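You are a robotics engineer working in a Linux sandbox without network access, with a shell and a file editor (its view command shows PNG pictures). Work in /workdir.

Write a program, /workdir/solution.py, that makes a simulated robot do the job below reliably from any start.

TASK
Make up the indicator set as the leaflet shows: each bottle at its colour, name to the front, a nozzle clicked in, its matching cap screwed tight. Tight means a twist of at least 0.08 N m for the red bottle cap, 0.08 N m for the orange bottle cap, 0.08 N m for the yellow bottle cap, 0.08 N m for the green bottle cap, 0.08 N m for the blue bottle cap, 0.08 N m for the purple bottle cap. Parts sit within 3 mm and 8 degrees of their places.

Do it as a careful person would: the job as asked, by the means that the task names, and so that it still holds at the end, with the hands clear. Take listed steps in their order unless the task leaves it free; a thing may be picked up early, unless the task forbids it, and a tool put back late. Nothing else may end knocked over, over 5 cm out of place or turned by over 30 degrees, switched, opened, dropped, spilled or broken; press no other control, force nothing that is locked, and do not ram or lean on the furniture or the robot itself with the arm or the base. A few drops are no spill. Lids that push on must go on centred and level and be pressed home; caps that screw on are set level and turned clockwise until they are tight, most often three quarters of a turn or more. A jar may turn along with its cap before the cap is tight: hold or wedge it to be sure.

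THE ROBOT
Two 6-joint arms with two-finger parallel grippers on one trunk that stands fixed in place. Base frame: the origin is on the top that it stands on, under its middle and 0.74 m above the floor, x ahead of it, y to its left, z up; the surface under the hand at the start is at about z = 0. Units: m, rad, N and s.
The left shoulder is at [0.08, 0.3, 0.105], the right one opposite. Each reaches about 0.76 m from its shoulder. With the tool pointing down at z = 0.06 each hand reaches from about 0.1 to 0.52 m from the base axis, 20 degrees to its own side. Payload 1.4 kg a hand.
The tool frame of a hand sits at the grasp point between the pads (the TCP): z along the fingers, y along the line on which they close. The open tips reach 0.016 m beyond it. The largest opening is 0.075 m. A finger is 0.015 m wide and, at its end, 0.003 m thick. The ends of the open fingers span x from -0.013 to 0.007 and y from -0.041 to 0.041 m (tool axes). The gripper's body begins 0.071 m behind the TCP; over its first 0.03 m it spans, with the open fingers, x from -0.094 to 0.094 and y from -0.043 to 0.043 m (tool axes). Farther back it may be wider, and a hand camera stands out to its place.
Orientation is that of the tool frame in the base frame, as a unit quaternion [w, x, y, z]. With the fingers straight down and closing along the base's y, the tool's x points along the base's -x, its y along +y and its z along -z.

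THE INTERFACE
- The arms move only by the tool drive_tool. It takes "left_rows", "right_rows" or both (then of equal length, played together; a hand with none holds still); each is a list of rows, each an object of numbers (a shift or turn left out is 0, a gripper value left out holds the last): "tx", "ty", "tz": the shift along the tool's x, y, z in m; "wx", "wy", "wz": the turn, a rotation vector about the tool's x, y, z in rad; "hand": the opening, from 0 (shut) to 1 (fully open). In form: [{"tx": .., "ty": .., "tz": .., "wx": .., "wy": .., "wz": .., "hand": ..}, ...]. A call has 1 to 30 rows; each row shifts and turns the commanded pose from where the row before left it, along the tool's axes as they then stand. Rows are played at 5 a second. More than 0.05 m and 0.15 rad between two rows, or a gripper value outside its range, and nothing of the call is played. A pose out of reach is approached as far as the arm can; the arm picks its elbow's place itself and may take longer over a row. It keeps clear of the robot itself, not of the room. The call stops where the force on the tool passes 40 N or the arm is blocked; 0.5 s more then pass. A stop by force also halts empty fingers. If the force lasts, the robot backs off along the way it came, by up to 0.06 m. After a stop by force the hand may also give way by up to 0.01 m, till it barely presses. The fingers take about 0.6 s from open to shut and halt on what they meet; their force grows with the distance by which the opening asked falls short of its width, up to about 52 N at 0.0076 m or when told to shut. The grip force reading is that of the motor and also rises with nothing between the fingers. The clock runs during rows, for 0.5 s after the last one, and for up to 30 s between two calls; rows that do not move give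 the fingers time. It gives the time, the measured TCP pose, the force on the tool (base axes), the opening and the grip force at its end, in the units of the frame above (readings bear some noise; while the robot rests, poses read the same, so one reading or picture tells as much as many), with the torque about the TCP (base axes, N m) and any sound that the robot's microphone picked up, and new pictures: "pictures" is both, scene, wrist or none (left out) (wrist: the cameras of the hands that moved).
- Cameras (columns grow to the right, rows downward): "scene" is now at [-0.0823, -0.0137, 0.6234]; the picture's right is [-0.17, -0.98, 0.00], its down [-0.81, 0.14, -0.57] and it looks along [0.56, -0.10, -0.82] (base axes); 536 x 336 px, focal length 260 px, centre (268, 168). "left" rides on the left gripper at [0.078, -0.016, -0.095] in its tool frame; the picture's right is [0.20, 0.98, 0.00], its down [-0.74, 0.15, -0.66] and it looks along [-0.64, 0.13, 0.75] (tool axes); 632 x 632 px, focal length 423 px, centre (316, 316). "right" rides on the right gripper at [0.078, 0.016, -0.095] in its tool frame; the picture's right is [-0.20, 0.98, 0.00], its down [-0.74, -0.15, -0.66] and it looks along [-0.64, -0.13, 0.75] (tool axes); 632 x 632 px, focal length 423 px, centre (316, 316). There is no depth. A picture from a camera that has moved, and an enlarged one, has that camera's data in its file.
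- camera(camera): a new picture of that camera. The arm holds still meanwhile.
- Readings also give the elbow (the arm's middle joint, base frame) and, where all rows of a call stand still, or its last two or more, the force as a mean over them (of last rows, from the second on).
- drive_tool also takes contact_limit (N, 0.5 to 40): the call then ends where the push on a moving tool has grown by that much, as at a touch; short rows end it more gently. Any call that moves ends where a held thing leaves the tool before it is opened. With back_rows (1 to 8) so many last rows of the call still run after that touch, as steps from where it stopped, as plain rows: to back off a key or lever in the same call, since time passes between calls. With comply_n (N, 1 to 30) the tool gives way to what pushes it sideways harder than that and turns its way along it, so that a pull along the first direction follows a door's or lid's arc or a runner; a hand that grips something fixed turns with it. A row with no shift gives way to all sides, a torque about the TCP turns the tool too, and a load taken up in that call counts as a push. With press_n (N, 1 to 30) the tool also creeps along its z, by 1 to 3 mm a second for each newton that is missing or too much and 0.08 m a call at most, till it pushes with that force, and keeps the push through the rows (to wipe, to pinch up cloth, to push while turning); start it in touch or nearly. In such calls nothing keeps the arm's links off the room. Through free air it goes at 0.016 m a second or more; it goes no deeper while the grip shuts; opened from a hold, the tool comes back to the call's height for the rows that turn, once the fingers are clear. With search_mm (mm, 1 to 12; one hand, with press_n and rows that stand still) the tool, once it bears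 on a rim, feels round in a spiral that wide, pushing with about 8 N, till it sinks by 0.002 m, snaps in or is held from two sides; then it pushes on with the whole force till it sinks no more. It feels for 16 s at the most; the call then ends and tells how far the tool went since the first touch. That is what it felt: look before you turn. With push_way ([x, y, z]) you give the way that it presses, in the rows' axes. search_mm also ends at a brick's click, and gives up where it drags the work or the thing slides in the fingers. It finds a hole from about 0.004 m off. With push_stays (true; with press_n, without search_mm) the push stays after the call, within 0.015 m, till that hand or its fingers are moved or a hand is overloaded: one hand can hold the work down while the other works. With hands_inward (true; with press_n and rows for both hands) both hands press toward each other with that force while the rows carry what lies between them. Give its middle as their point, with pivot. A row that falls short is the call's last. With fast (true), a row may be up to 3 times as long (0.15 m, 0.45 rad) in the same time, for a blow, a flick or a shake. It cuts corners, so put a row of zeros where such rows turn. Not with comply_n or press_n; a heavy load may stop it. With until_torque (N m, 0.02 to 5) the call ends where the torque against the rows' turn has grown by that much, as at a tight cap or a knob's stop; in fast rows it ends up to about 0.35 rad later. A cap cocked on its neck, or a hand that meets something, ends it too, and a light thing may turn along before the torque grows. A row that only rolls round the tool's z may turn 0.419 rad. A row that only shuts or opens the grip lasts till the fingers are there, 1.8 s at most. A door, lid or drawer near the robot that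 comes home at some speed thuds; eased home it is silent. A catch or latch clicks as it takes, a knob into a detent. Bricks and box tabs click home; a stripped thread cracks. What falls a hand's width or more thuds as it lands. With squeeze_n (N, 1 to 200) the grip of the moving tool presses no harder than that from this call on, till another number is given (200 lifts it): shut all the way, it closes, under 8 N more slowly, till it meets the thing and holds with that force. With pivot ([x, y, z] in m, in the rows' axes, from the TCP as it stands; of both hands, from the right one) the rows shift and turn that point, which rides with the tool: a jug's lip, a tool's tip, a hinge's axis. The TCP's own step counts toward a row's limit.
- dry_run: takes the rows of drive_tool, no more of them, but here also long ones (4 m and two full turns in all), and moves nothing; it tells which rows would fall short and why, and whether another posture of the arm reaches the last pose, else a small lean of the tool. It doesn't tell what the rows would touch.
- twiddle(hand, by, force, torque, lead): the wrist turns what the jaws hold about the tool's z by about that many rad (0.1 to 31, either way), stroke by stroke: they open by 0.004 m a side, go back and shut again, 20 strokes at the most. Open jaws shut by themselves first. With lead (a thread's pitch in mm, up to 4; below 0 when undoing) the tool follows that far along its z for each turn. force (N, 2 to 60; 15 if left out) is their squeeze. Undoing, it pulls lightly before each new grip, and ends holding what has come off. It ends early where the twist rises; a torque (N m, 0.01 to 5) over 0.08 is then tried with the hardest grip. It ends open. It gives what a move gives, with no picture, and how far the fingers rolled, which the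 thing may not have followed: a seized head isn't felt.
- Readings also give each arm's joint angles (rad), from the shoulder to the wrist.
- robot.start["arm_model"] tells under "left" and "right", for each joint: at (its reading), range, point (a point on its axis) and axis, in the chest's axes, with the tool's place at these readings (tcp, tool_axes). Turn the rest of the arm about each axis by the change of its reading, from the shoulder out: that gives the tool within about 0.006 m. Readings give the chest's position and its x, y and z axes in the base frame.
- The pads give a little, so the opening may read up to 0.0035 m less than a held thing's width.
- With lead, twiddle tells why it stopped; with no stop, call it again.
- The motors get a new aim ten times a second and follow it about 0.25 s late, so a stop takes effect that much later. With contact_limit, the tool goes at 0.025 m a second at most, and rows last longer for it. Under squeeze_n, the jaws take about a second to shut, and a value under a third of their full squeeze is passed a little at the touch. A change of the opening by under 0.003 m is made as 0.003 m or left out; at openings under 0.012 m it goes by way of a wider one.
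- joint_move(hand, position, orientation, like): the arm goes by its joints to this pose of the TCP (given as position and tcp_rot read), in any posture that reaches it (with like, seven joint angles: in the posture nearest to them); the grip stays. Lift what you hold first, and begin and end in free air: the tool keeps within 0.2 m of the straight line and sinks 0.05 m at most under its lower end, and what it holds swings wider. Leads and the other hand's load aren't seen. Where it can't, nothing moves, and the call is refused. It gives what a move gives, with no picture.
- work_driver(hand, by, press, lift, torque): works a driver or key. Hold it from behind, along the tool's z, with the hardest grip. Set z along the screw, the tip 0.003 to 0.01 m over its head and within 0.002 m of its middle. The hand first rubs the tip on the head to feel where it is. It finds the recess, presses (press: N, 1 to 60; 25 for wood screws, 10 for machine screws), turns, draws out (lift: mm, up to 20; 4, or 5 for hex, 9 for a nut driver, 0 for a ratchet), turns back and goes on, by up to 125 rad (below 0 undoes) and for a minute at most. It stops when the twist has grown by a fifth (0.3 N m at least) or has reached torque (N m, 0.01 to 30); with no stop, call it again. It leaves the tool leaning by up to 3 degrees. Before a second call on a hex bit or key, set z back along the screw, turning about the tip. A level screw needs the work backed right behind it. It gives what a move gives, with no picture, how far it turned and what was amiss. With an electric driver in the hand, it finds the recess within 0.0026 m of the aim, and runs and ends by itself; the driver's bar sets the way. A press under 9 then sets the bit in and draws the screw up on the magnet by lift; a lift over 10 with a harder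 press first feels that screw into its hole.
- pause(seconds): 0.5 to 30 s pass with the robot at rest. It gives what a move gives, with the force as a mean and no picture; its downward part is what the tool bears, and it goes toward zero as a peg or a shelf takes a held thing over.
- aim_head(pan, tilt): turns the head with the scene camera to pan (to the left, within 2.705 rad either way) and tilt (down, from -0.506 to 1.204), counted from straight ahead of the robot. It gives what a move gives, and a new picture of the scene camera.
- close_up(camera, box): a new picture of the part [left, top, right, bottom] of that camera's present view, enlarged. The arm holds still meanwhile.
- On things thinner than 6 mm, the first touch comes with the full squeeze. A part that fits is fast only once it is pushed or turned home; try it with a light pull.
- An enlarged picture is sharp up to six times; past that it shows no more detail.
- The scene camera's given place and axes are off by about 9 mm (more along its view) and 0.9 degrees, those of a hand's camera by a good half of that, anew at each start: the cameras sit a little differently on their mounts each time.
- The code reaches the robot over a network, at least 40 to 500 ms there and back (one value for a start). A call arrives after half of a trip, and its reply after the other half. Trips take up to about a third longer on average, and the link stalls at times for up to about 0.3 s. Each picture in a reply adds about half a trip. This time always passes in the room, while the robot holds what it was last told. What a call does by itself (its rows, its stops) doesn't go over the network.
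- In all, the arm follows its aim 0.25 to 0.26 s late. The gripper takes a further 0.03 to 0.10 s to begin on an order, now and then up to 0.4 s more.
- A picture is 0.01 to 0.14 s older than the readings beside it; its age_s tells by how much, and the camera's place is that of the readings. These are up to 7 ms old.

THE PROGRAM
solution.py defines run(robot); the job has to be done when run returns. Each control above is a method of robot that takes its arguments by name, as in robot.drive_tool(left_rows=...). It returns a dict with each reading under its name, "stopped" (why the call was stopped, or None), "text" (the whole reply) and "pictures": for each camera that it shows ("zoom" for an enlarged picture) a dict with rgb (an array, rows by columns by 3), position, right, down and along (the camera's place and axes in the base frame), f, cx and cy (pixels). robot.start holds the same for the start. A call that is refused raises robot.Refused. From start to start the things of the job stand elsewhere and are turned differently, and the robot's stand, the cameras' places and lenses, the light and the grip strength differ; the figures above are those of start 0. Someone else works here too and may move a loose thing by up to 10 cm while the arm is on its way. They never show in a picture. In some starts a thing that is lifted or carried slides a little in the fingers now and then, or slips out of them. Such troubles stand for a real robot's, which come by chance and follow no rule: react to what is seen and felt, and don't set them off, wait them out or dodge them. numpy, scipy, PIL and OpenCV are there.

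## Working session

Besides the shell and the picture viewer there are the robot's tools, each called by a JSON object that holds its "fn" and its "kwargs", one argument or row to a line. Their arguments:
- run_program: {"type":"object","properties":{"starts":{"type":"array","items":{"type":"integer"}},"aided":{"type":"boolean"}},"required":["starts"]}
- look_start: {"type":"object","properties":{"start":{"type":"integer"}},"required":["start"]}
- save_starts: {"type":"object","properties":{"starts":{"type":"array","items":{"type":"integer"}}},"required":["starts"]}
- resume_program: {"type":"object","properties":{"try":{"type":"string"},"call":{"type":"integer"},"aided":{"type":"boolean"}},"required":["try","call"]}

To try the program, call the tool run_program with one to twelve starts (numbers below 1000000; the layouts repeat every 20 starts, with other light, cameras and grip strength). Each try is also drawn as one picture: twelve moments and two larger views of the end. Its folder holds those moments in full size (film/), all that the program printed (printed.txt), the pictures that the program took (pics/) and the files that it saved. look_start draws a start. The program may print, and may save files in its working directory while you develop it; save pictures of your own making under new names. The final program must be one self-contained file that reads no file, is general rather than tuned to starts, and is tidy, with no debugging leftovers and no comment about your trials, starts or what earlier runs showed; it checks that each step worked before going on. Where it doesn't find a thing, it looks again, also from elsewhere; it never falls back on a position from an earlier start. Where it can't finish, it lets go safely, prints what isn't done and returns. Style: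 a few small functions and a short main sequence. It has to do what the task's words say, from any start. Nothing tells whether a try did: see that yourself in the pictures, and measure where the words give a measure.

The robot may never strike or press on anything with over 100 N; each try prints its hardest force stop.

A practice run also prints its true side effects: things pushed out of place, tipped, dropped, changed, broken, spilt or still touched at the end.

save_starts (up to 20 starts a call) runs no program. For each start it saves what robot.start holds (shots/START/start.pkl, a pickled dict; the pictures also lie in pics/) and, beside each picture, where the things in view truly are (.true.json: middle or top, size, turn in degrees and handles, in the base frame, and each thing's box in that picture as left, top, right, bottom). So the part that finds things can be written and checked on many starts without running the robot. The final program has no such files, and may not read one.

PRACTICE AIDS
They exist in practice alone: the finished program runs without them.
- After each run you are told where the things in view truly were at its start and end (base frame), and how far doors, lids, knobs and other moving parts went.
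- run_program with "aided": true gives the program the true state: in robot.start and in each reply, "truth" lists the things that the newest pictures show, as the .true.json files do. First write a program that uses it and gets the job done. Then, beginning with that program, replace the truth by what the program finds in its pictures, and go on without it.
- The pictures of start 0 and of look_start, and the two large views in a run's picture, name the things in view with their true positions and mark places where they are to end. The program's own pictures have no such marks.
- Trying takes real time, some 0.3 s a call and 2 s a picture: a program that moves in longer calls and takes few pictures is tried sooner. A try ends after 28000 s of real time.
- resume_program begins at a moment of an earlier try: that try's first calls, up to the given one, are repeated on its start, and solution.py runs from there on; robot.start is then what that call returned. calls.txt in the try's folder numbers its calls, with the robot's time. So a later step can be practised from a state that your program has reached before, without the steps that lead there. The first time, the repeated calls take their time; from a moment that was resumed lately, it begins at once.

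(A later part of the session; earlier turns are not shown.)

{"fn": "run_program", "kwargs": {
  "starts": [140,142,143,144,145,146,148,150,151,153,156,159]
}}

```text
start 140: the program ran to its end; ended at 4545 s after 2161 calls; force stops 0; side effects: none; picture: runs/049_start140/film.png
truly, at the start (base frame, m): red dropper bottle middle [0.351, 0.166, 0.038], turned -161.0 degrees; orange dropper bottle middle [0.151, 0.127, 0.038], turned -91.0 degrees; yellow dropper bottle middle [0.416, 0.215, 0.038], turned -77.0 degrees; green dropper bottle middle [0.165, 0.272, 0.038], turned -65.0 degrees; blue dropper bottle middle [0.467, 0.047, 0.038], turned -82.0 degrees; purple dropper bottle middle [0.284, 0.093, 0.038], turned -66.0 degrees; red bottle cap middle [0.176, -0.466, 0.02], turned -98.0 degrees; dropper nozzle middle [0.331, -0.188, 0.024], turned -93.0 degrees; dropper nozzle middle [0.326, -0.278, 0.024], turned -93.0 degrees; dropper nozzle middle [0.324, -0.323, 0.024], turned -93.0 degrees; purple bottle cap middle [0.369, -0.417, 0.013], turned 86.0 degrees; leaflet middle [0.516, -0.205, 0.133], turned -93.0 degrees; nozzle block middle [0.33, -0.21, 0.008], turned -93.0 degrees
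truly, at the end (base frame, m): red dropper bottle middle [0.23, -0.017, 0.043], turned -90.0 degrees; orange dropper bottle middle [0.23, -0.075, 0.043], turned -90.0 degrees; yellow dropper bottle middle [0.139, 0.02, 0.038], turned -40.0 degrees; green dropper bottle middle [0.089, -0.157, 0.016], turned 88.0 degrees; blue dropper bottle middle [0.23, -0.249, 0.043], turned -88.0 degrees; purple dropper bottle middle [0.23, -0.307, 0.043], turned -89.0 degrees; red bottle cap middle [0.23, -0.017, 0.089], turned -52.0 degrees; orange bottle cap middle [0.23, -0.075, 0.089], turned -37.0 degrees; yellow bottle cap middle [0.139, 0.02, 0.09], turned 48.0 degrees; green bottle cap middle [0.224, -0.196, 0.026], turned -33.0 degrees; dropper nozzle middle [0.091, -0.11, 0.016], turned -6.0 degrees; blue bottle cap middle [0.23, -0.249, 0.089], turned -77.0 degrees; purple bottle cap middle [0.23, -0.307, 0.089], turned -89.0 degrees; nozzle block middle [0.322, -0.212, 0.008], turned -94.0 degrees; leaflet middle [0.516, -0.205, 0.133], turned -93.0 degrees
Trouble at yellow: the yellow cap cannot be gripped where it is.
Trouble at green: the green cap does not go into its place.
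Trouble at yellow: the yellow cap does not go into its place.
Trouble at green: the green cap is not in its place.
Trouble at yellow: the yellow cap is not to be found.
Trouble at green: the green cap is not to be found.
Trouble at yellow: the yellow cap is not to be found.
Trouble at green: the green cap is not to be found.
Trouble at yellow: the yellow cap is not to be found.
Trouble at green: the green cap is not to be found.
Trouble at yellow: the yellow cap is not to be found.
Trouble at green: the green cap is not to be found.
Trouble at yellow: the yellow cap is not to be found.
Trouble at green: the green cap is not to be found.
Trouble at yellow: the yellow cap is not to be found.
Trouble at green: the green cap is not to be found.
Trouble at yellow: the yellow cap is not to be found.
Trouble at green: the green cap is not to be found.
Trouble at yellow: the yellow cap is not to be found.
Trouble at green: the green cap is not to be found.
Not done: yellow cap, green cap.
calls 2161 clock 4544.8 real 5904 cpu 721

start 142: the program ran to its end; ended at 1746 s after 865 calls; force stops 0; side effects: none; picture: runs/049_start142/film.png
truly, at the start (base frame, m): red dropper bottle middle [0.528, 0.238, 0.038], turned -87.0 degrees; orange dropper bottle middle [0.265, 0.215, 0.038], turned -134.0 degrees; yellow dropper bottle middle [0.485, 0.334, 0.038], turned 31.0 degrees; green dropper bottle middle [0.311, 0.337, 0.038], turned -68.0 degrees; blue dropper bottle middle [0.409, 0.199, 0.038], turned -96.0 degrees; purple dropper bottle middle [0.199, 0.215, 0.038], turned 167.0 degrees; orange bottle cap middle [0.423, -0.381, 0.02], turned -61.0 degrees; yellow bottle cap middle [0.21, -0.297, 0.02], turned -102.0 degrees; blue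 bottle cap middle [0.197, -0.35, 0.02], turned -74.0 degrees; dropper nozzle middle [0.329, -0.169, 0.008], turned -33.0 degrees; purple bottle cap middle [0.383, -0.272, 0.02], turned -56.0 degrees; leaflet middle [0.551, -0.07, 0.133], turned -93.0 degrees; nozzle block middle [0.361, -0.029, 0.008], turned -98.0 degrees
truly, at the end (base frame, m): red dropper bottle middle [0.28, 0.083, 0.043], turned -88.0 degrees; orange dropper bottle middle [0.28, 0.025, 0.043], turned -88.0 degrees; yellow dropper bottle middle [0.28, -0.033, 0.043], turned -88.0 degrees; green dropper bottle middle [0.28, -0.091, 0.043], turned -88.0 degrees; blue dropper bottle middle [0.28, -0.149, 0.043], turned -89.0 degrees; purple dropper bottle middle [0.28, -0.207, 0.043], turned -89.0 degrees; dropper nozzle middle [0.28, 0.025, 0.089], turned -55.0 degrees; red bottle cap middle [0.28, 0.083, 0.089], turned -53.0 degrees; dropper nozzle middle [0.28, 0.083, 0.089], turned -164.0 degrees; orange bottle cap middle [0.28, 0.025, 0.089], turned 2.0 degrees; dropper nozzle middle [0.28, -0.149, 0.089], turned -115.0 degrees; yellow bottle cap middle [0.28, -0.033, 0.089], turned -115.0 degrees; dropper nozzle middle [0.28, -0.207, 0.089], turned 49.0 degrees; green bottle cap middle [0.28, -0.091, 0.089], turned -37.0 degrees; dropper nozzle middle [0.28, -0.091, 0.089], turned -130.0 degrees; blue bottle cap middle [0.28, -0.149, 0.089], turned 2.0 degrees
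Trouble at purple: the nozzle does not go into its place.
Trouble at red: the red cap has slipped out of the fingers.
The indicator set is made up.
calls 865 clock 1745.7 real 2545 cpu 189

start 143: the program ran to its end; ended at 1470 s after 708 calls; force stops 0; side effects: none; picture: runs/049_start143/film.png
truly, at the start (base frame, m): red dropper bottle middle [0.367, 0.215, 0.038], turned -99.0 degrees; orange dropper bottle middle [0.248, 0.148, 0.038], turned 143.0 degrees; yellow dropper bottle middle [0.451, 0.322, 0.038], turned -64.0 degrees; green dropper bottle middle [0.182, 0.239, 0.038], turned -88.0 degrees; blue dropper bottle middle [0.51, 0.08, 0.038], turned 134.0 degrees; purple dropper bottle middle [0.363, 0.109, 0.038], turned -68.0 degrees; orange bottle cap middle [0.392, -0.451, 0.013], turned 121.0 degrees; yellow bottle cap middle [0.232, -0.308, 0.02], turned -106.0 degrees; dropper nozzle middle [0.409, -0.176, 0.024], turned -91.0 degrees; green bottle cap middle [0.47, -0.506, 0.02], turned -116.0 degrees; dropper nozzle middle [0.409, -0.221, 0.024], turned -91.0 degrees; blue bottle cap middle [0.303, -0.41, 0.013], turned -173.0 degrees; dropper nozzle middle [0.408, -0.266, 0.024], turned -91.0 degrees; purple bottle cap middle [0.421, -0.343, 0.02], turned -115.0 degrees; leaflet middle [0.562, -0.238, 0.133], turned -87.0 degrees; nozzle block middle [0.41, -0.154, 0.008], turned -91.0 degrees
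truly, at the end (base frame, m): red dropper bottle middle [0.28, 0.033, 0.043], turned -90.0 degrees; orange dropper bottle middle [0.28, -0.025, 0.043], turned -88.0 degrees; yellow dropper bottle middle [0.28, -0.083, 0.043], turned -89.0 degrees; green dropper bottle middle [0.28, -0.141, 0.043], turned -88.0 degrees; blue dropper bottle middle [0.28, -0.199, 0.043], turned -90.0 degrees; purple dropper bottle middle [0.28, -0.257, 0.043], turned -88.0 degrees; dropper nozzle middle [0.28, 0.033, 0.089], turned 122.0 degrees; red bottle cap middle [0.28, 0.033, 0.089], turned 26.0 degrees; dropper nozzle middle [0.28, -0.257, 0.089], turned -30.0 degrees; orange bottle cap middle [0.28, -0.025, 0.089], turned 123.0 degrees; dropper nozzle middle [0.28, -0.199, 0.089], turned -134.0 degrees; yellow bottle cap middle [0.28, -0.083, 0.089], turned 2.0 degrees; dropper nozzle middle [0.28, -0.025, 0.089], turned -58.0 degrees; green bottle cap middle [0.28, -0.141, 0.089], turned -66.0 degrees; dropper nozzle middle [0.28, -0.083, 0.089], turned -134.0 degrees; blue bottle cap middle [0.28, -0.199, 0.089], turned -16.0 degrees
The indicator set is made up.
calls 708 clock 1469.8 real 2116 cpu 150

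start 144: the program ran to its end; ended at 1558 s after 788 calls; force stops 0; side effects: none; picture: runs/049_start144/film.png
truly, at the start (base frame, m): red dropper bottle middle [0.462, 0.232, 0.038], turned -84.0 degrees; orange dropper bottle middle [0.254, 0.213, 0.038], turned -93.0 degrees; yellow dropper bottle middle [0.377, 0.348, 0.038], turned -62.0 degrees; green dropper bottle middle [0.266, 0.402, 0.038], turned 66.0 degrees; blue dropper bottle middle [0.312, 0.202, 0.038], turned -84.0 degrees; purple dropper bottle middle [0.353, 0.29, 0.038], turned -114.0 degrees; orange bottle cap middle [0.411, -0.386, 0.02], turned -94.0 degrees; yellow bottle cap middle [0.279, -0.307, 0.013], turned -129.0 degrees; dropper nozzle middle [0.396, -0.218, 0.008], turned -40.0 degrees; purple bottle cap middle [0.34, -0.272, 0.02], turned -85.0 degrees; leaflet middle [0.554, -0.141, 0.133], turned -90.0 degrees; nozzle block middle [0.4, -0.062, 0.008], turned -90.0 degrees
truly, at the end (base frame, m): red dropper bottle middle [0.28, 0.083, 0.043], turned -90.0 degrees; orange dropper bottle middle [0.28, 0.025, 0.043], turned -90.0 degrees; yellow dropper bottle middle [0.28, -0.033, 0.043], turned -88.0 degrees; green dropper bottle middle [0.28, -0.091, 0.043], turned -91.0 degrees; blue dropper bottle middle [0.28, -0.149, 0.043], turned -88.0 degrees; purple dropper bottle middle [0.28, -0.207, 0.043], turned -89.0 degrees; dropper nozzle middle [0.28, 0.025, 0.089], turned 159.0 degrees; red bottle cap middle [0.28, 0.083, 0.089], turned 79.0 degrees; dropper nozzle middle [0.28, 0.083, 0.089], turned -90.0 degrees; orange bottle cap middle [0.28, 0.025, 0.089], turned -17.0 degrees; dropper nozzle middle [0.28, -0.091, 0.089],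 turned -89.0 degrees; yellow bottle cap middle [0.28, -0.033, 0.089], turned 167.0 degrees; dropper nozzle middle [0.28, -0.207, 0.089], turned -15.0 degrees; green bottle cap middle [0.28, -0.091, 0.089], turned -76.0 degrees; dropper nozzle middle [0.28, -0.149, 0.089], turned -117.0 degrees; blue bottle cap middle [0.28, -0.149, 0.089], turned -158.0 degrees
The indicator set is made up.
calls 788 clock 1557.7 real 2278 cpu 173

start 145: the program ran to its end; ended at 1493 s after 763 calls; force stops 0; side effects: none; picture: runs/049_start145/film.png
truly, at the start (base frame, m): red dropper bottle middle [0.453, 0.331, 0.038], turned -72.0 degrees; orange dropper bottle middle [0.194, 0.173, 0.038], turned -63.0 degrees; yellow dropper bottle middle [0.303, 0.449, 0.038], turned -76.0 degrees; green dropper bottle middle [0.216, 0.347, 0.038], turned -49.0 degrees; blue dropper bottle middle [0.376, 0.157, 0.038], turned -85.0 degrees; purple dropper bottle middle [0.418, 0.236, 0.038], turned -66.0 degrees; red bottle cap middle [0.27, -0.391, 0.02], turned -61.0 degrees; orange bottle cap middle [0.496, -0.278, 0.013], turned -120.0 degrees; yellow bottle cap middle [0.205, -0.29, 0.02], turned -110.0 degrees; green bottle cap middle [0.4, -0.37, 0.02], turned -82.0 degrees; blue bottle cap middle [0.252, -0.332, 0.02], turned -69.0 degrees; dropper nozzle middle [0.41, -0.168, 0.007], turned -123.0 degrees; purple bottle cap middle [0.353, -0.251, 0.013], turned 97.0 degrees; nozzle block middle [0.417, -0.017, 0.008], turned -89.0 degrees; leaflet middle [0.584, 0.053, 0.133], turned -99.0 degrees; blue test lead middle [0.25, -0.684, 0.003]
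truly, at the end (base frame, m): red dropper bottle middle [0.28, 0.133, 0.043], turned -88.0 degrees; orange dropper bottle middle [0.28, 0.075, 0.043], turned -88.0 degrees; yellow dropper bottle middle [0.283, 0.016, 0.045], turned -90.0 degrees; green dropper bottle middle [0.28, -0.041, 0.043], turned -88.0 degrees; blue dropper bottle middle [0.28, -0.099, 0.043], turned -91.0 degrees; purple dropper bottle middle [0.28, -0.157, 0.043], turned -90.0 degrees; dropper nozzle middle [0.28, 0.075, 0.089], turned -133.0 degrees; red bottle cap middle [0.28, 0.133, 0.089], turned 109.0 degrees; dropper nozzle middle [0.28, 0.133, 0.089], turned -168.0 degrees; orange bottle cap middle [0.28, 0.075, 0.089], turned 94.0 degrees; dropper nozzle middle [0.28, -0.041, 0.089], turned -69.0 degrees; yellow bottle cap middle [0.288, 0.015, 0.09], turned -110.0 degrees; dropper nozzle middle [0.28, -0.099, 0.089], turned -14.0 degrees; green bottle cap middle [0.28, -0.041, 0.089], turned -63.0 degrees; dropper nozzle middle [0.28, -0.157, 0.089], turned -15.0 degrees; blue bottle cap middle [0.28, -0.099, 0.089], turned -53.0 degrees
Trouble at red: the nozzle is not where it was.
Trouble at green: the nozzle has not clicked in.
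Trouble at orange: the orange cap lies otherwise than it seemed.
The indicator set is made up.
calls 763 clock 1493.3 real 2168 cpu 166

start 146: the program ran to its end; ended at 1875 s after 817 calls; force stops 0; side effects: none; picture: runs/049_start146/film.png
truly, at the start (base frame, m): red dropper bottle middle [0.482, 0.264, 0.038], turned -52.0 degrees; orange dropper bottle middle [0.331, 0.195, 0.038], turned -155.0 degrees; yellow dropper bottle middle [0.39, 0.368, 0.038], turned 65.0 degrees; green dropper bottle middle [0.424, 0.281, 0.038], turned -77.0 degrees; blue dropper bottle middle [0.396, 0.189, 0.038], turned -26.0 degrees; purple dropper bottle middle [0.324, 0.257, 0.038], turned -94.0 degrees; red bottle cap middle [0.248, -0.382, 0.02], turned -122.0 degrees; yellow bottle cap middle [0.331, -0.31, 0.02], turned -59.0 degrees; green bottle cap middle [0.385, -0.459, 0.02], turned -85.0 degrees; blue bottle cap middle [0.333, -0.366, 0.02], turned -70.0 degrees; dropper nozzle middle [0.394, -0.246, 0.008], turned -4.0 degrees; purple bottle cap middle [0.38, -0.316, 0.013], turned -99.0 degrees; nozzle block middle [0.348, 0.017, 0.008], turned -90.0 degrees; leaflet middle [0.571, -0.015, 0.133], turned -82.0 degrees
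truly, at the end (base frame, m): red dropper bottle middle [0.28, 0.083, 0.043], turned -89.0 degrees; orange dropper bottle middle [0.28, 0.025, 0.043], turned -88.0 degrees; yellow dropper bottle middle [0.28, -0.033, 0.043], turned -89.0 degrees; green dropper bottle middle [0.28, -0.091, 0.043], turned -88.0 degrees; blue dropper bottle middle [0.28, -0.149, 0.043], turned -88.0 degrees; purple dropper bottle middle [0.28, -0.207, 0.043], turned -89.0 degrees; dropper nozzle middle [0.28, 0.083, 0.089], turned -104.0 degrees; red bottle cap middle [0.28, 0.083, 0.089], turned -29.0 degrees; dropper nozzle middle [0.28, -0.033, 0.088], turned 7.0 degrees; orange bottle cap middle [0.28, 0.025, 0.089], turned 25.0 degrees; dropper nozzle middle [0.28, 0.025, 0.089], turned -118.0 degrees; yellow bottle cap middle [0.28, -0.033, 0.089], turned -89.0 degrees; dropper nozzle middle [0.28, -0.091, 0.088], turned -74.0 degrees; green bottle cap middle [0.28, -0.091, 0.089], turned -59.0 degrees; dropper nozzle middle [0.28, -0.149, 0.089], turned -72.0 degrees; blue bottle cap middle [0.28, -0.149, 0.089], turned -13.0 degrees
Trouble at green: the green bottle is not where it was.
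Trouble at orange: the nozzle does not go into its place.
Trouble at yellow: the nozzle is not where it was.
Trouble at purple: the nozzle has slipped out of the fingers.
Trouble at yellow: the yellow cap has slipped out of the fingers.
The indicator set is made up.
calls 817 clock 1874.5 real 2584 cpu 208

start 148: the program ran to its end; ended at 1478 s after 713 calls; force stops 0; side effects: none; picture: runs/049_start148/film.png
truly, at the start (base frame, m): red dropper bottle middle [0.505, 0.169, 0.038], turned -69.0 degrees; orange dropper bottle middle [0.193, 0.09, 0.038], turned -114.0 degrees; yellow dropper bottle middle [0.274, 0.393, 0.038], turned -97.0 degrees; green dropper bottle middle [0.202, 0.322, 0.038], turned -67.0 degrees; blue dropper bottle middle [0.369, 0.248, 0.038], turned -104.0 degrees; purple dropper bottle middle [0.229, 0.244, 0.038], turned -102.0 degrees; orange bottle cap middle [0.431, -0.408, 0.02], turned -97.0 degrees; yellow bottle cap middle [0.21, -0.328, 0.02], turned -120.0 degrees; blue bottle cap middle [0.283, -0.305, 0.02], turned -110.0 degrees; dropper nozzle middle [0.401, -0.222, 0.008], turned 15.0 degrees; purple bottle cap middle [0.428, -0.322, 0.02], turned -77.0 degrees; leaflet middle [0.582, -0.16, 0.133], turned -93.0 degrees; nozzle block middle [0.333, -0.07, 0.008], turned -89.0 degrees
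truly, at the end (base frame, m): red dropper bottle middle [0.28, 0.083, 0.043], turned -88.0 degrees; orange dropper bottle middle [0.28, 0.025, 0.043], turned -88.0 degrees; yellow dropper bottle middle [0.28, -0.033, 0.043], turned -88.0 degrees; green dropper bottle middle [0.28, -0.091, 0.043], turned -88.0 degrees; blue dropper bottle middle [0.28, -0.149, 0.043], turned -88.0 degrees; purple dropper bottle middle [0.28, -0.207, 0.043], turned -89.0 degrees; dropper nozzle middle [0.28, 0.083, 0.089], turned -88.0 degrees; red bottle cap middle [0.28, 0.083, 0.089], turned 27.0 degrees; dropper nozzle middle [0.28, -0.207, 0.089], turned -74.0 degrees; orange bottle cap middle [0.28, 0.025, 0.089], turned -111.0 degrees; dropper nozzle middle [0.28, -0.149, 0.089], turned -87.0 degrees; yellow bottle cap middle [0.28, -0.033, 0.089], turned -89.0 degrees; dropper nozzle middle [0.28, -0.091, 0.089], turned -88.0 degrees; green bottle cap middle [0.28, -0.091, 0.089], turned -39.0 degrees; dropper nozzle middle [0.28, -0.034, 0.089], turned -130.0 degrees; blue bottle cap middle [0.28, -0.149, 0.089], turned -96.0 degrees
The indicator set is made up.
calls 713 clock 1478.3 real 2164 cpu 159

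start 150: the program ran to its end; ended at 1943 s after 941 calls; force stops 0; side effects: none; picture: runs/049_start150/film.png
truly, at the start (base frame, m): red dropper bottle middle [0.354, 0.223, 0.038], turned 130.0 degrees; orange dropper bottle middle [0.182, 0.183, 0.038], turned -73.0 degrees; yellow dropper bottle middle [0.4, 0.283, 0.038], turned -86.0 degrees; green dropper bottle middle [0.222, 0.279, 0.038], turned -90.0 degrees; blue dropper bottle middle [0.317, 0.154, 0.038], turned -112.0 degrees; purple dropper bottle middle [0.255, 0.224, 0.038], turned -93.0 degrees; red bottle cap middle [0.143, -0.527, 0.02], turned -71.0 degrees; orange bottle cap middle [0.49, -0.302, 0.02], turned -68.0 degrees; yellow bottle cap middle [0.167, -0.237, 0.02], turned -90.0 degrees; green bottle cap middle [0.418, -0.382, 0.013], turned 140.0 degrees; blue bottle cap middle [0.155, -0.451, 0.013], turned 118.0 degrees; dropper nozzle middle [0.344, -0.261, 0.008], turned -171.0 degrees; purple bottle cap middle [0.26, -0.395, 0.02], turned -116.0 degrees; nozzle block middle [0.325, -0.057, 0.008], turned -107.0 degrees; leaflet middle [0.519, -0.004, 0.133], turned -93.0 degrees
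truly, at the end (base frame, m): red dropper bottle middle [0.23, 0.033, 0.043], turned -89.0 degrees; orange dropper bottle middle [0.23, -0.025, 0.043], turned -88.0 degrees; yellow dropper bottle middle [0.23, -0.083, 0.043], turned -90.0 degrees; green dropper bottle middle [0.23, -0.141, 0.043], turned -92.0 degrees; blue dropper bottle middle [0.23, -0.199, 0.043], turned -89.0 degrees; purple dropper bottle middle [0.23, -0.257, 0.043], turned -88.0 degrees; dropper nozzle middle [0.23, -0.257, 0.089], turned -71.0 degrees; red bottle cap middle [0.23, 0.033, 0.089], turned 54.0 degrees; dropper nozzle middle [0.23, 0.033, 0.089], turned -150.0 degrees; orange bottle cap middle [0.23, -0.025, 0.089], turned -34.0 degrees; dropper nozzle middle [0.23, -0.199, 0.089], turned -72.0 degrees; yellow bottle cap middle [0.23, -0.083, 0.089], turned -163.0 degrees; dropper nozzle middle [0.23, -0.083, 0.089], turned -90.0 degrees; green bottle cap middle [0.23, -0.141, 0.089], turned 123.0 degrees; dropper nozzle middle [0.23, -0.141, 0.088], turned -131.0 degrees; blue bottle cap middle [0.23, -0.199, 0.089], turned 138.0 degrees
Trouble at green: the nozzle has slid in the fingers.
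The indicator set is made up.
calls 941 clock 1942.5 real 2845 cpu 383

start 151: the program ran to its end; ended at 1588 s after 755 calls; force stops 0; side effects: none; picture: runs/049_start151/film.png
truly, at the start (base frame, m): red dropper bottle middle [0.329, 0.333, 0.038], turned -117.0 degrees; orange dropper bottle middle [0.271, 0.239, 0.038], turned -19.0 degrees; yellow dropper bottle middle [0.301, 0.444, 0.038], turned 63.0 degrees; blue dropper bottle middle [0.353, 0.223, 0.038], turned -69.0 degrees; purple dropper bottle middle [0.154, 0.215, 0.038], turned -109.0 degrees; dropper nozzle middle [0.372, 0.162, 0.024], turned -96.0 degrees; orange bottle cap middle [0.253, -0.389, 0.013], turned -3.0 degrees; yellow bottle cap middle [0.228, -0.282, 0.013], turned 104.0 degrees; green bottle cap middle [0.321, -0.378, 0.02], turned -120.0 degrees; blue bottle cap middle [0.175, -0.253, 0.02], turned -61.0 degrees; purple bottle cap middle [0.335, -0.271, 0.02], turned -64.0 degrees; nozzle block middle [0.361, 0.05, 0.008], turned -96.0 degrees; leaflet middle [0.52, -0.003, 0.133], turned -93.0 degrees
truly, at the end (base frame, m): red dropper bottle middle [0.23, 0.133, 0.043], turned -90.0 degrees; orange dropper bottle middle [0.23, 0.075, 0.043], turned -91.0 degrees; yellow dropper bottle middle [0.23, 0.017, 0.043], turned -88.0 degrees; green dropper bottle middle [0.23, -0.041, 0.043], turned -90.0 degrees; blue dropper bottle middle [0.23, -0.099, 0.043], turned -92.0 degrees; purple dropper bottle middle [0.23, -0.157, 0.043], turned -88.0 degrees; dropper nozzle middle [0.23, 0.133, 0.088], turned -105.0 degrees; red bottle cap middle [0.23, 0.133, 0.089], turned -14.0 degrees; dropper nozzle middle [0.23, 0.075, 0.089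], turned -119.0 degrees; orange bottle cap middle [0.23, 0.075, 0.089], turned -59.0 degrees; dropper nozzle middle [0.23, 0.017, 0.089], turned -100.0 degrees; yellow bottle cap middle [0.23, 0.017, 0.089], turned -119.0 degrees; dropper nozzle middle [0.23, -0.157, 0.088], turned -99.0 degrees; green bottle cap middle [0.23, -0.041, 0.089], turned -75.0 degrees; dropper nozzle middle [0.23, -0.099, 0.089], turned -86.0 degrees; blue bottle cap middle [0.23, -0.099, 0.089], turned -22.0 degrees
The indicator set is made up.
calls 755 clock 1587.9 real 2253 cpu 157

start 153: the program ran to its end; ended at 1635 s after 867 calls; force stops 0; side effects: none; picture: runs/049_start153/film.png
truly, at the start (base frame, m): red dropper bottle middle [0.271, 0.19, 0.038], turned -97.0 degrees; orange dropper bottle middle [0.208, 0.175, 0.038], turned 11.0 degrees; yellow dropper bottle middle [0.5, 0.331, 0.038], turned -123.0 degrees; green dropper bottle middle [0.349, 0.367, 0.038], turned 155.0 degrees; blue dropper bottle middle [0.46, 0.198, 0.038], turned -108.0 degrees; purple dropper bottle middle [0.391, 0.209, 0.038], turned -62.0 degrees; dropper nozzle middle [0.412, 0.137, 0.008], turned 51.0 degrees; red bottle cap middle [0.238, -0.333, 0.02], turned -65.0 degrees; orange bottle cap middle [0.478, -0.366, 0.02], turned -95.0 degrees; yellow bottle cap middle [0.439, -0.216, 0.013], turned -92.0 degrees; green bottle cap middle [0.41, -0.366, 0.013], turned -31.0 degrees; blue bottle cap middle [0.362, -0.429, 0.02], turned -85.0 degrees; dropper nozzle middle [0.341, -0.216, 0.024], turned -94.0 degrees; purple bottle cap middle [0.324, -0.344, 0.02], turned -93.0 degrees; nozzle block middle [0.348, -0.103, 0.008], turned -94.0 degrees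; leaflet middle [0.606, -0.07, 0.133], turned -88.0 degrees
truly, at the end (base frame, m): red dropper bottle middle [0.28, 0.083, 0.043], turned -88.0 degrees; orange dropper bottle middle [0.28, 0.025, 0.043], turned -90.0 degrees; yellow dropper bottle middle [0.28, -0.033, 0.043], turned -91.0 degrees; green dropper bottle middle [0.28, -0.091, 0.043], turned -88.0 degrees; blue dropper bottle middle [0.28, -0.149, 0.043], turned -90.0 degrees; purple dropper bottle middle [0.28, -0.207, 0.043], turned -88.0 degrees; dropper nozzle middle [0.28, 0.083, 0.088], turned 59.0 degrees; red bottle cap middle [0.28, 0.083, 0.089], turned 28.0 degrees; dropper nozzle middle [0.28, 0.025, 0.089], turned -88.0 degrees; orange bottle cap middle [0.28, 0.025, 0.089], turned -21.0 degrees; dropper nozzle middle [0.28, -0.149, 0.089], turned -91.0 degrees; yellow bottle cap middle [0.28, -0.033, 0.089], turned 137.0 degrees; dropper nozzle middle [0.28, -0.033, 0.089], turned -155.0 degrees; green bottle cap middle [0.28, -0.091, 0.089], turned 152.0 degrees; dropper nozzle middle [0.28, -0.207, 0.089], turned 156.0 degrees; blue bottle cap middle [0.28, -0.149, 0.089], turned -26.0 degrees
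Trouble at green: the nozzle does not go into its place.
Trouble at green: the green cap has slipped out of the fingers.
The indicator set is made up.
calls 867 clock 1635.0 real 2385 cpu 169

start 156: the program ran to its end; ended at 1460 s after 778 calls; force stops 0; side effects: none; picture: runs/049_start156/film.png
truly, at the start (base frame, m): red dropper bottle middle [0.368, 0.139, 0.038], turned -96.0 degrees; orange dropper bottle middle [0.262, 0.063, 0.038], turned -67.0 degrees; yellow dropper bottle middle [0.27, 0.297, 0.038], turned -95.0 degrees; green dropper bottle middle [0.128, 0.225, 0.038], turned -103.0 degrees; blue dropper bottle middle [0.353, 0.088, 0.038], turned 88.0 degrees; purple dropper bottle middle [0.229, 0.13, 0.038], turned 179.0 degrees; dropper nozzle middle [0.272, 0.0, 0.024], turned -91.0 degrees; dropper nozzle middle [0.271, -0.045, 0.024], turned -91.0 degrees; orange bottle cap middle [0.325, -0.438, 0.02], turned -91.0 degrees; dropper nozzle middle [0.269, -0.09, 0.024], turned -91.0 degrees; yellow bottle cap middle [0.217, -0.384, 0.02], turned -85.0 degrees; dropper nozzle middle [0.268, -0.135, 0.024], turned -91.0 degrees; dropper nozzle middle [0.267, -0.18, 0.024], turned -91.0 degrees; blue bottle cap middle [0.208, -0.429, 0.013], turned -170.0 degrees; dropper nozzle middle [0.266, -0.225, 0.024], turned -91.0 degrees; purple bottle cap middle [0.296, -0.332, 0.02], turned -94.0 degrees
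truly, at the end (base frame, m): red dropper bottle middle [0.18, 0.033, 0.043], turned -90.0 degrees; orange dropper bottle middle [0.18, -0.025, 0.043], turned -88.0 degrees; yellow dropper bottle middle [0.18, -0.083, 0.043], turned -89.0 degrees; green dropper bottle middle [0.18, -0.141, 0.043], turned -89.0 degrees; blue dropper bottle middle [0.18, -0.199, 0.043], turned -88.0 degrees; purple dropper bottle middle [0.18, -0.257, 0.043], turned -88.0 degrees; dropper nozzle middle [0.18, 0.033, 0.089], turned -74.0 degrees; red bottle cap middle [0.18, 0.033, 0.089], turned -61.0 degrees; dropper nozzle middle [0.18, -0.083, 0.089], turned -92.0 degrees; orange bottle cap middle [0.18, -0.025, 0.089], turned -45.0 degrees; dropper nozzle middle [0.18, -0.141, 0.089], turned -91.0 degrees; yellow bottle cap middle [0.18, -0.083, 0.089], turned -115.0 degrees; dropper nozzle middle [0.18, -0.025, 0.089], turned -103.0 degrees; green bottle cap middle [0.18, -0.141, 0.089], turned -164.0 degrees; dropper nozzle middle [0.18, -0.257, 0.089], turned -126.0 degrees; blue bottle cap middle [0.18, -0.199, 0.089], turned 167.0 degrees
Trouble at green: the green bottle lies otherwise than it seemed.
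The indicator set is made up.
calls 778 clock 1460.4 real 2167 cpu 171

start 159: the program ran to its end; ended at 1808 s after 800 calls; force stops 0; side effects: none; picture: runs/049_start159/film.png
truly, at the start (base frame, m): red dropper bottle middle [0.322, 0.255, 0.038], turned -63.0 degrees; orange dropper bottle middle [0.212, 0.17, 0.038], turned -174.0 degrees; yellow dropper bottle middle [0.452, 0.304, 0.038], turned -76.0 degrees; green dropper bottle middle [0.375, 0.328, 0.038], turned -95.0 degrees; blue dropper bottle middle [0.285, 0.153, 0.038], turned -129.0 degrees; purple dropper bottle middle [0.213, 0.229, 0.038], turned 27.0 degrees; dropper nozzle middle [0.346, 0.111, 0.008], turned 149.0 degrees; orange bottle cap middle [0.322, -0.368, 0.013], turned 45.0 degrees; yellow bottle cap middle [0.26, -0.308, 0.013], turned -152.0 degrees; dropper nozzle middle [0.297, -0.158, 0.024], turned -99.0 degrees; blue bottle cap middle [0.23, -0.371, 0.02], turned -71.0 degrees; dropper nozzle middle [0.276, -0.242, 0.007], turned -130.0 degrees; purple bottle cap middle [0.314, -0.311, 0.02], turned -105.0 degrees; leaflet middle [0.518, -0.159, 0.133], turned -84.0 degrees; nozzle block middle [0.307, -0.092, 0.008], turned -99.0 degrees
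truly, at the end (base frame, m): red dropper bottle middle [0.23, 0.083, 0.043], turned -89.0 degrees; orange dropper bottle middle [0.23, 0.025, 0.043], turned -88.0 degrees; yellow dropper bottle middle [0.23, -0.033, 0.043], turned -89.0 degrees; green dropper bottle middle [0.23, -0.091, 0.043], turned -89.0 degrees; blue dropper bottle middle [0.23, -0.149, 0.043], turned -88.0 degrees; purple dropper bottle middle [0.23, -0.207, 0.043], turned -88.0 degrees; dropper nozzle middle [0.23, 0.025, 0.089], turned 172.0 degrees; red bottle cap middle [0.23, 0.083, 0.089], turned -9.0 degrees; dropper nozzle middle [0.23, -0.033, 0.089], turned -60.0 degrees; orange bottle cap middle [0.23, 0.025, 0.089], turned 168.0 degrees; dropper nozzle middle [0.23, -0.207, 0.089], turned -103.0 degrees; yellow bottle cap middle [0.23, -0.033, 0.089], turned -14.0 degrees; dropper nozzle middle [0.23, -0.149, 0.089], turned -111.0 degrees; green bottle cap middle [0.23, -0.091, 0.089], turned -62.0 degrees; dropper nozzle middle [0.23, -0.091, 0.089], turned -103.0 degrees; blue bottle cap middle [0.23, -0.149, 0.089], turned -24.0 degrees
The indicator set is made up.
calls 800 clock 1808.2 real 2479 cpu 171
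```

```bash
cd /workdir; grep -n -E "screw_cap [0-9]|FAIL|draw_clear|plan |block way" runs/049_start140/log.txt | cut -c1-190 | sed -n 1,200p | grep -n -E "cap|FAIL" | head -70
```

```text
16:493:[ 421  958.1  1491]  screw_cap 0
17:495:[ 421  958.1  1491]    plan red cap (167.5,-467.4,0.0 h-1 l0.0) [0. 0. 0. 0.] right cost 0.83 (167.5,-467.4,22.0 h134 l180.0) spot None cpu 0.1
18:539:[ 478 1084.8  1641]  screw_cap 1
19:541:[ 478 1084.8  1641]    plan orange cap (311.9,-457.9,0.0 h-4 l0.0) [0. 0. 0. 0.] right cost 0.85 (311.9,-457.9,22.0 h146 l180.0) spot None cpu 0.1
20:587:[ 530 1207.6  1817]  screw_cap 2
21:589:[ 530 1207.6  1818]    plan yellow cap (133.2,-322.6,-0.0 h0 l0.0) [0. 0. 0. 0.] left cost inf (126.8,-322.6,6.6 h0 l45.0) spot None cpu 0.4
22:590:[ 530 1207.6  1818]    draw_clear yellow cap
23:591:[ 530 1207.6  1820]     FAIL draw_clear the yellow cap cannot be gripped where it is
24:592:[ 530 1207.6  1820]    FAIL set_in the yellow cap cannot be gripped where it is
25:593:[ 530 1207.6  1820]   FAIL screw_cap the yellow cap cannot be gripped where it is
26:595:[ 530 1207.6  1820]  screw_cap 3
27:597:[ 530 1207.6  1822]    plan green cap (290.5,-501.4,12.5 h-25 l90.0) [0. 0. 0. 0.] right cost 6.98 (302.3,-506.8,21.5 h155 l180.0) spot (177.3,-440.0,12.5 h-150 l90.0) cpu 1.8
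28:616:[ 545 1244.8  1868]    plan green cap (177.1,-441.1,12.5 h-150 l90.0) [0. 0. 0. 0.] right cost 4.94 (161.4,-450.2,19.9 h30 l145.0) spot (100.0,-120.0,2.0 h120 l15.0) cpu 1.8
29:636:[ 564 1285.0  1913]    plan green cap (99.9,-119.1,0.0 h120 l0.0) [0. 0. 0. 0.] right cost 0.37 (99.9,-119.1,22.0 h-120 l180.0) spot None cpu 0.1
30:676:[ 595 1388.8  2118]    FAIL set_in the green cap does not go into its place
31:677:[ 595 1388.8  2118]   FAIL screw_cap the green cap does not go into its place
32:688:[ 600 1398.3  2139]    FAIL put_down the green cap cannot be got down to the table
33:701:[ 608 1416.2  2173]  screw_cap 4
34:703:[ 608 1416.2  2173]    plan blue cap (235.8,-416.8,-0.0 h1 l0.0) [0. 0. 0. 0.] right cost 0.35 (235.8,-416.8,22.0 h151 l180.0) spot None cpu 0.1
35:749:[ 658 1533.2  2330]  screw_cap 5
36:751:[ 658 1533.2  2332]    plan purple cap (360.7,-441.9,12.5 h87 l90.0) [0. 0. 0. 0.] right cost 5.32 (361.6,-423.1,19.4 h87 l140.0) spot (160.0,-450.0,2.0 h30 l15.0) cpu 1.5
37:770:[ 674 1569.9  2380]    plan purple cap (160.8,-448.9,0.0 h30 l0.0) [0. 0. 0. 0.] right cost 0.26 (160.8,-448.9,22.0 h120 l180.0) spot None cpu 0.1
38:816:[ 729 1689.5  2526]  screw_cap 2
39:818:[ 729 1689.5  2526]    plan yellow cap (133.9,-319.8,-0.0 h2 l0.0) [0. 0. 0. 0.] left cost inf (127.5,-320.1,6.6 h2 l45.0) spot None cpu 0.3
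40:819:[ 729 1689.5  2526]    draw_clear yellow cap
41:832:[ 741 1717.1  2557]    plan yellow cap (156.4,-407.5,-0.0 h-0 l0.0) [0. 0. 0. 0.] right cost 0.40 (156.4,-407.5,22.0 h105 l180.0) spot None cpu 0.1
42:869:[ 769 1818.3  2781]    FAIL set_in the yellow cap does not go into its place
43:870:[ 769 1818.3  2781]   FAIL screw_cap the yellow cap does not go into its place
44:881:[ 775 1827.5  2799]    FAIL put_down the yellow cap cannot be got down to the table
45:891:[ 780 1834.7  2811]    FAIL put_down the yellow cap cannot be got down to the table
46:900:[ 784 1840.8  2819]    FAIL put_down the yellow cap cannot be got down to the table
47:910:[ 789 1849.6  2831]    FAIL put_down the yellow cap cannot be got down to the table
48:913:[ 790 1851.2  2832]     FAIL bring the yellow cap cannot be taken to its place as it is held
49:914:[ 790 1851.2  2832]    FAIL put_down the yellow cap cannot be taken to its place as it is held
50:924:[ 794 1857.2  2841]    FAIL put_down the yellow cap cannot be got down to the table
51:927:[ 797 1861.3  2845]  screw_cap 3
52:1043:[ 900 2063.6  3081]    plan green cap (101.2,-86.0,0.0 h122 l0.0) [0. 0. 0. 0.] right cost 0.45 (101.2,-86.0,22.0 h-118 l180.0) spot None cpu 0.1
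53:1070:[ 926 2112.9  3115]    FAIL take_hold the green cap is not in its place
54:1071:[ 926 2112.9  3115]   FAIL screw_cap the green cap is not in its place
55:1073:[ 928 2115.9  3117]  screw_cap 2
56:1183:[1029 2317.6  3299]    FAIL set_in the yellow cap is not to be found
57:1184:[1029 2317.6  3299]   FAIL screw_cap the yellow cap is not to be found
58:1186:[1029 2317.6  3299]  screw_cap 3
59:1293:[1125 2507.3  3483]    FAIL set_in the green cap is not to be found
60:1294:[1125 2507.3  3483]   FAIL screw_cap the green cap is not to be found
61:1296:[1126 2509.1  3485]  screw_cap 2
62:1407:[1226 2705.9  3691]    FAIL set_in the yellow cap is not to be found
63:1408:[1226 2705.9  3691]   FAIL screw_cap the yellow cap is not to be found
64:1410:[1227 2707.6  3693]  screw_cap 3
65:1522:[1329 2911.2  3896]    FAIL set_in the green cap is not to be found
66:1523:[1329 2911.2  3896]   FAIL screw_cap the green cap is not to be found
67:1525:[1329 2911.2  3896]  screw_cap 2
68:1632:[1427 3099.6  4116]    FAIL set_in the yellow cap is not to be found
69:1633:[1427 3099.6  4116]   FAIL screw_cap the yellow cap is not to be found
70:1635:[1428 3101.3  4117]  screw_cap 3
71:1647:[1437 3116.6  4136]    FAIL set_in the green cap is not to be found
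72:1648:[1437 3116.6  4136]   FAIL screw_cap the green cap is not to be found
73:1650:[1437 3116.6  4136]  screw_cap 2
74:1762:[1537 3313.8  4378]    FAIL set_in the yellow cap is not to be found
75:1763:[1537 3313.8  4378]   FAIL screw_cap the yellow cap is not to be found
76:1765:[1537 3313.8  4378]  screw_cap 3
77:1876:[1638 3518.1  4603]    FAIL set_in the green cap is not to be found
78:1877:[1638 3518.1  4603]   FAIL screw_cap the green cap is not to be found
79:1879:[1638 3518.1  4603]  screw_cap 2
80:1991:[1738 3715.3  4841]    FAIL set_in the yellow cap is not to be found
81:1992:[1738 3715.3  4841]   FAIL screw_cap the yellow cap is not to be found
82:1994:[1739 3717.1  4841]  screw_cap 3
83:2005:[1746 3732.0  4854]    FAIL set_in the green cap is not to be found
84:2006:[1746 3732.0  4854]   FAIL screw_cap the green cap is not to be found
85:2008:[1746 3732.0  4854]  screw_cap 2
```

```bash
cd /workdir && grep -E "rise yellow|(screw_cap|fit_nozzle|rack_bottle) [0-9]|FAIL|heard" runs/049_start145/log.txt | cut -c1-170
```

```text
[  41   79.4   161]  rack_bottle 0
[  66  125.4   279]  rack_bottle 1
[  85  155.6   332]  rack_bottle 2
[ 104  188.3   383]   rise yellow bottle 1.1 [0.3 0.1 1.1 | -0.1 0.2 -0.0] score 0.93 shown 1.00
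[ 104  188.3   383]  rack_bottle 3
[ 119  217.3   433]  rack_bottle 4
[ 135  243.6   468]  rack_bottle 5
[ 172  311.2   560]   rise yellow bottle 1.8 [0.0 0.2 1.8 | -0.1 0.1 -0.0] score 1.00 shown 1.00
[ 172  311.2   560]  fit_nozzle 0
[ 174  317.6   572]     FAIL pick the nozzle is not where it was
[ 174  317.6   572]    FAIL set_in the nozzle is not where it was
[ 174  317.6   572]   FAIL fit_nozzle the nozzle is not where it was
[ 175  320.8   575]  fit_nozzle 1
[ 191  354.7   627]     call drive_tool left {'search_mm': 4, 'press_n': 25} tool (278.2,78.7,99.8 h135 l168.7) w13.8 F [0.4, 0.2, 1.7] g 34.0 stop: stopped in row 2 (lef
[ 193  357.1   630]  fit_nozzle 2
[ 257  484.8   805]     call drive_tool right {'search_mm': 4, 'press_n': 25} tool (277.3,17.9,101.4 h-135 l170.2) w13.5 F [0.2, -1.3, 1.1] g 35.1 stop: stopped in row 2 
[ 259  487.2   807]  fit_nozzle 3
[ 286  552.6   870]   FAIL fit_nozzle the nozzle has not clicked in
[ 287  553.8   871]  fit_nozzle 4
[ 310  604.0   939]     call drive_tool right {'search_mm': 4, 'press_n': 25} tool (278.8,-96.8,99.0 h-180 l179.1) w13.5 F [-0.1, -0.5, 1.8] g 32.7 stop: stopped in row 2
[ 312  606.4   941]  fit_nozzle 5
[ 330  640.2   994]     call drive_tool right {'search_mm': 4, 'press_n': 25} tool (280.5,-154.4,98.7 h-180 l179.3) w13.8 F [0.3, 0.3, 2.0] g 32.1 stop: stopped in row 2 
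[ 334  644.3   999]  fit_nozzle 0
[ 350  676.0  1049]     call drive_tool left {'search_mm': 4, 'press_n': 25} tool (278.4,136.1,99.3 h151 l178.5) w13.5 F [-0.2, -0.4, 1.4] g 34.9 stop: stopped in row 2 (
[ 352  678.4  1052]  fit_nozzle 3
[ 359  692.2  1070]    call drive_tool right {'squeeze_n': 10, 'press_n': 20} tool (278.4,-35.3,109.0 h150 l176.9) w6.0 F [1.4, -2.1, 15.0] g 13.2 stop:  {'heard': 'snap'
[ 361  694.7  1074]  screw_cap 0
[ 433  836.3  1269]  screw_cap 1
[ 436  844.8  1286]     FAIL pick the orange cap lies otherwise than it seemed
[ 436  844.8  1286]    FAIL set_in the orange cap lies otherwise than it seemed
[ 436  844.8  1286]   FAIL screw_cap the orange cap lies otherwise than it seemed
[ 437  847.8  1289]  screw_cap 2
[ 492  958.2  1441]  screw_cap 3
[ 544 1066.3  1564]  screw_cap 4
[ 594 1173.1  1712]  screw_cap 5
[ 667 1317.3  1904]  screw_cap 1
```

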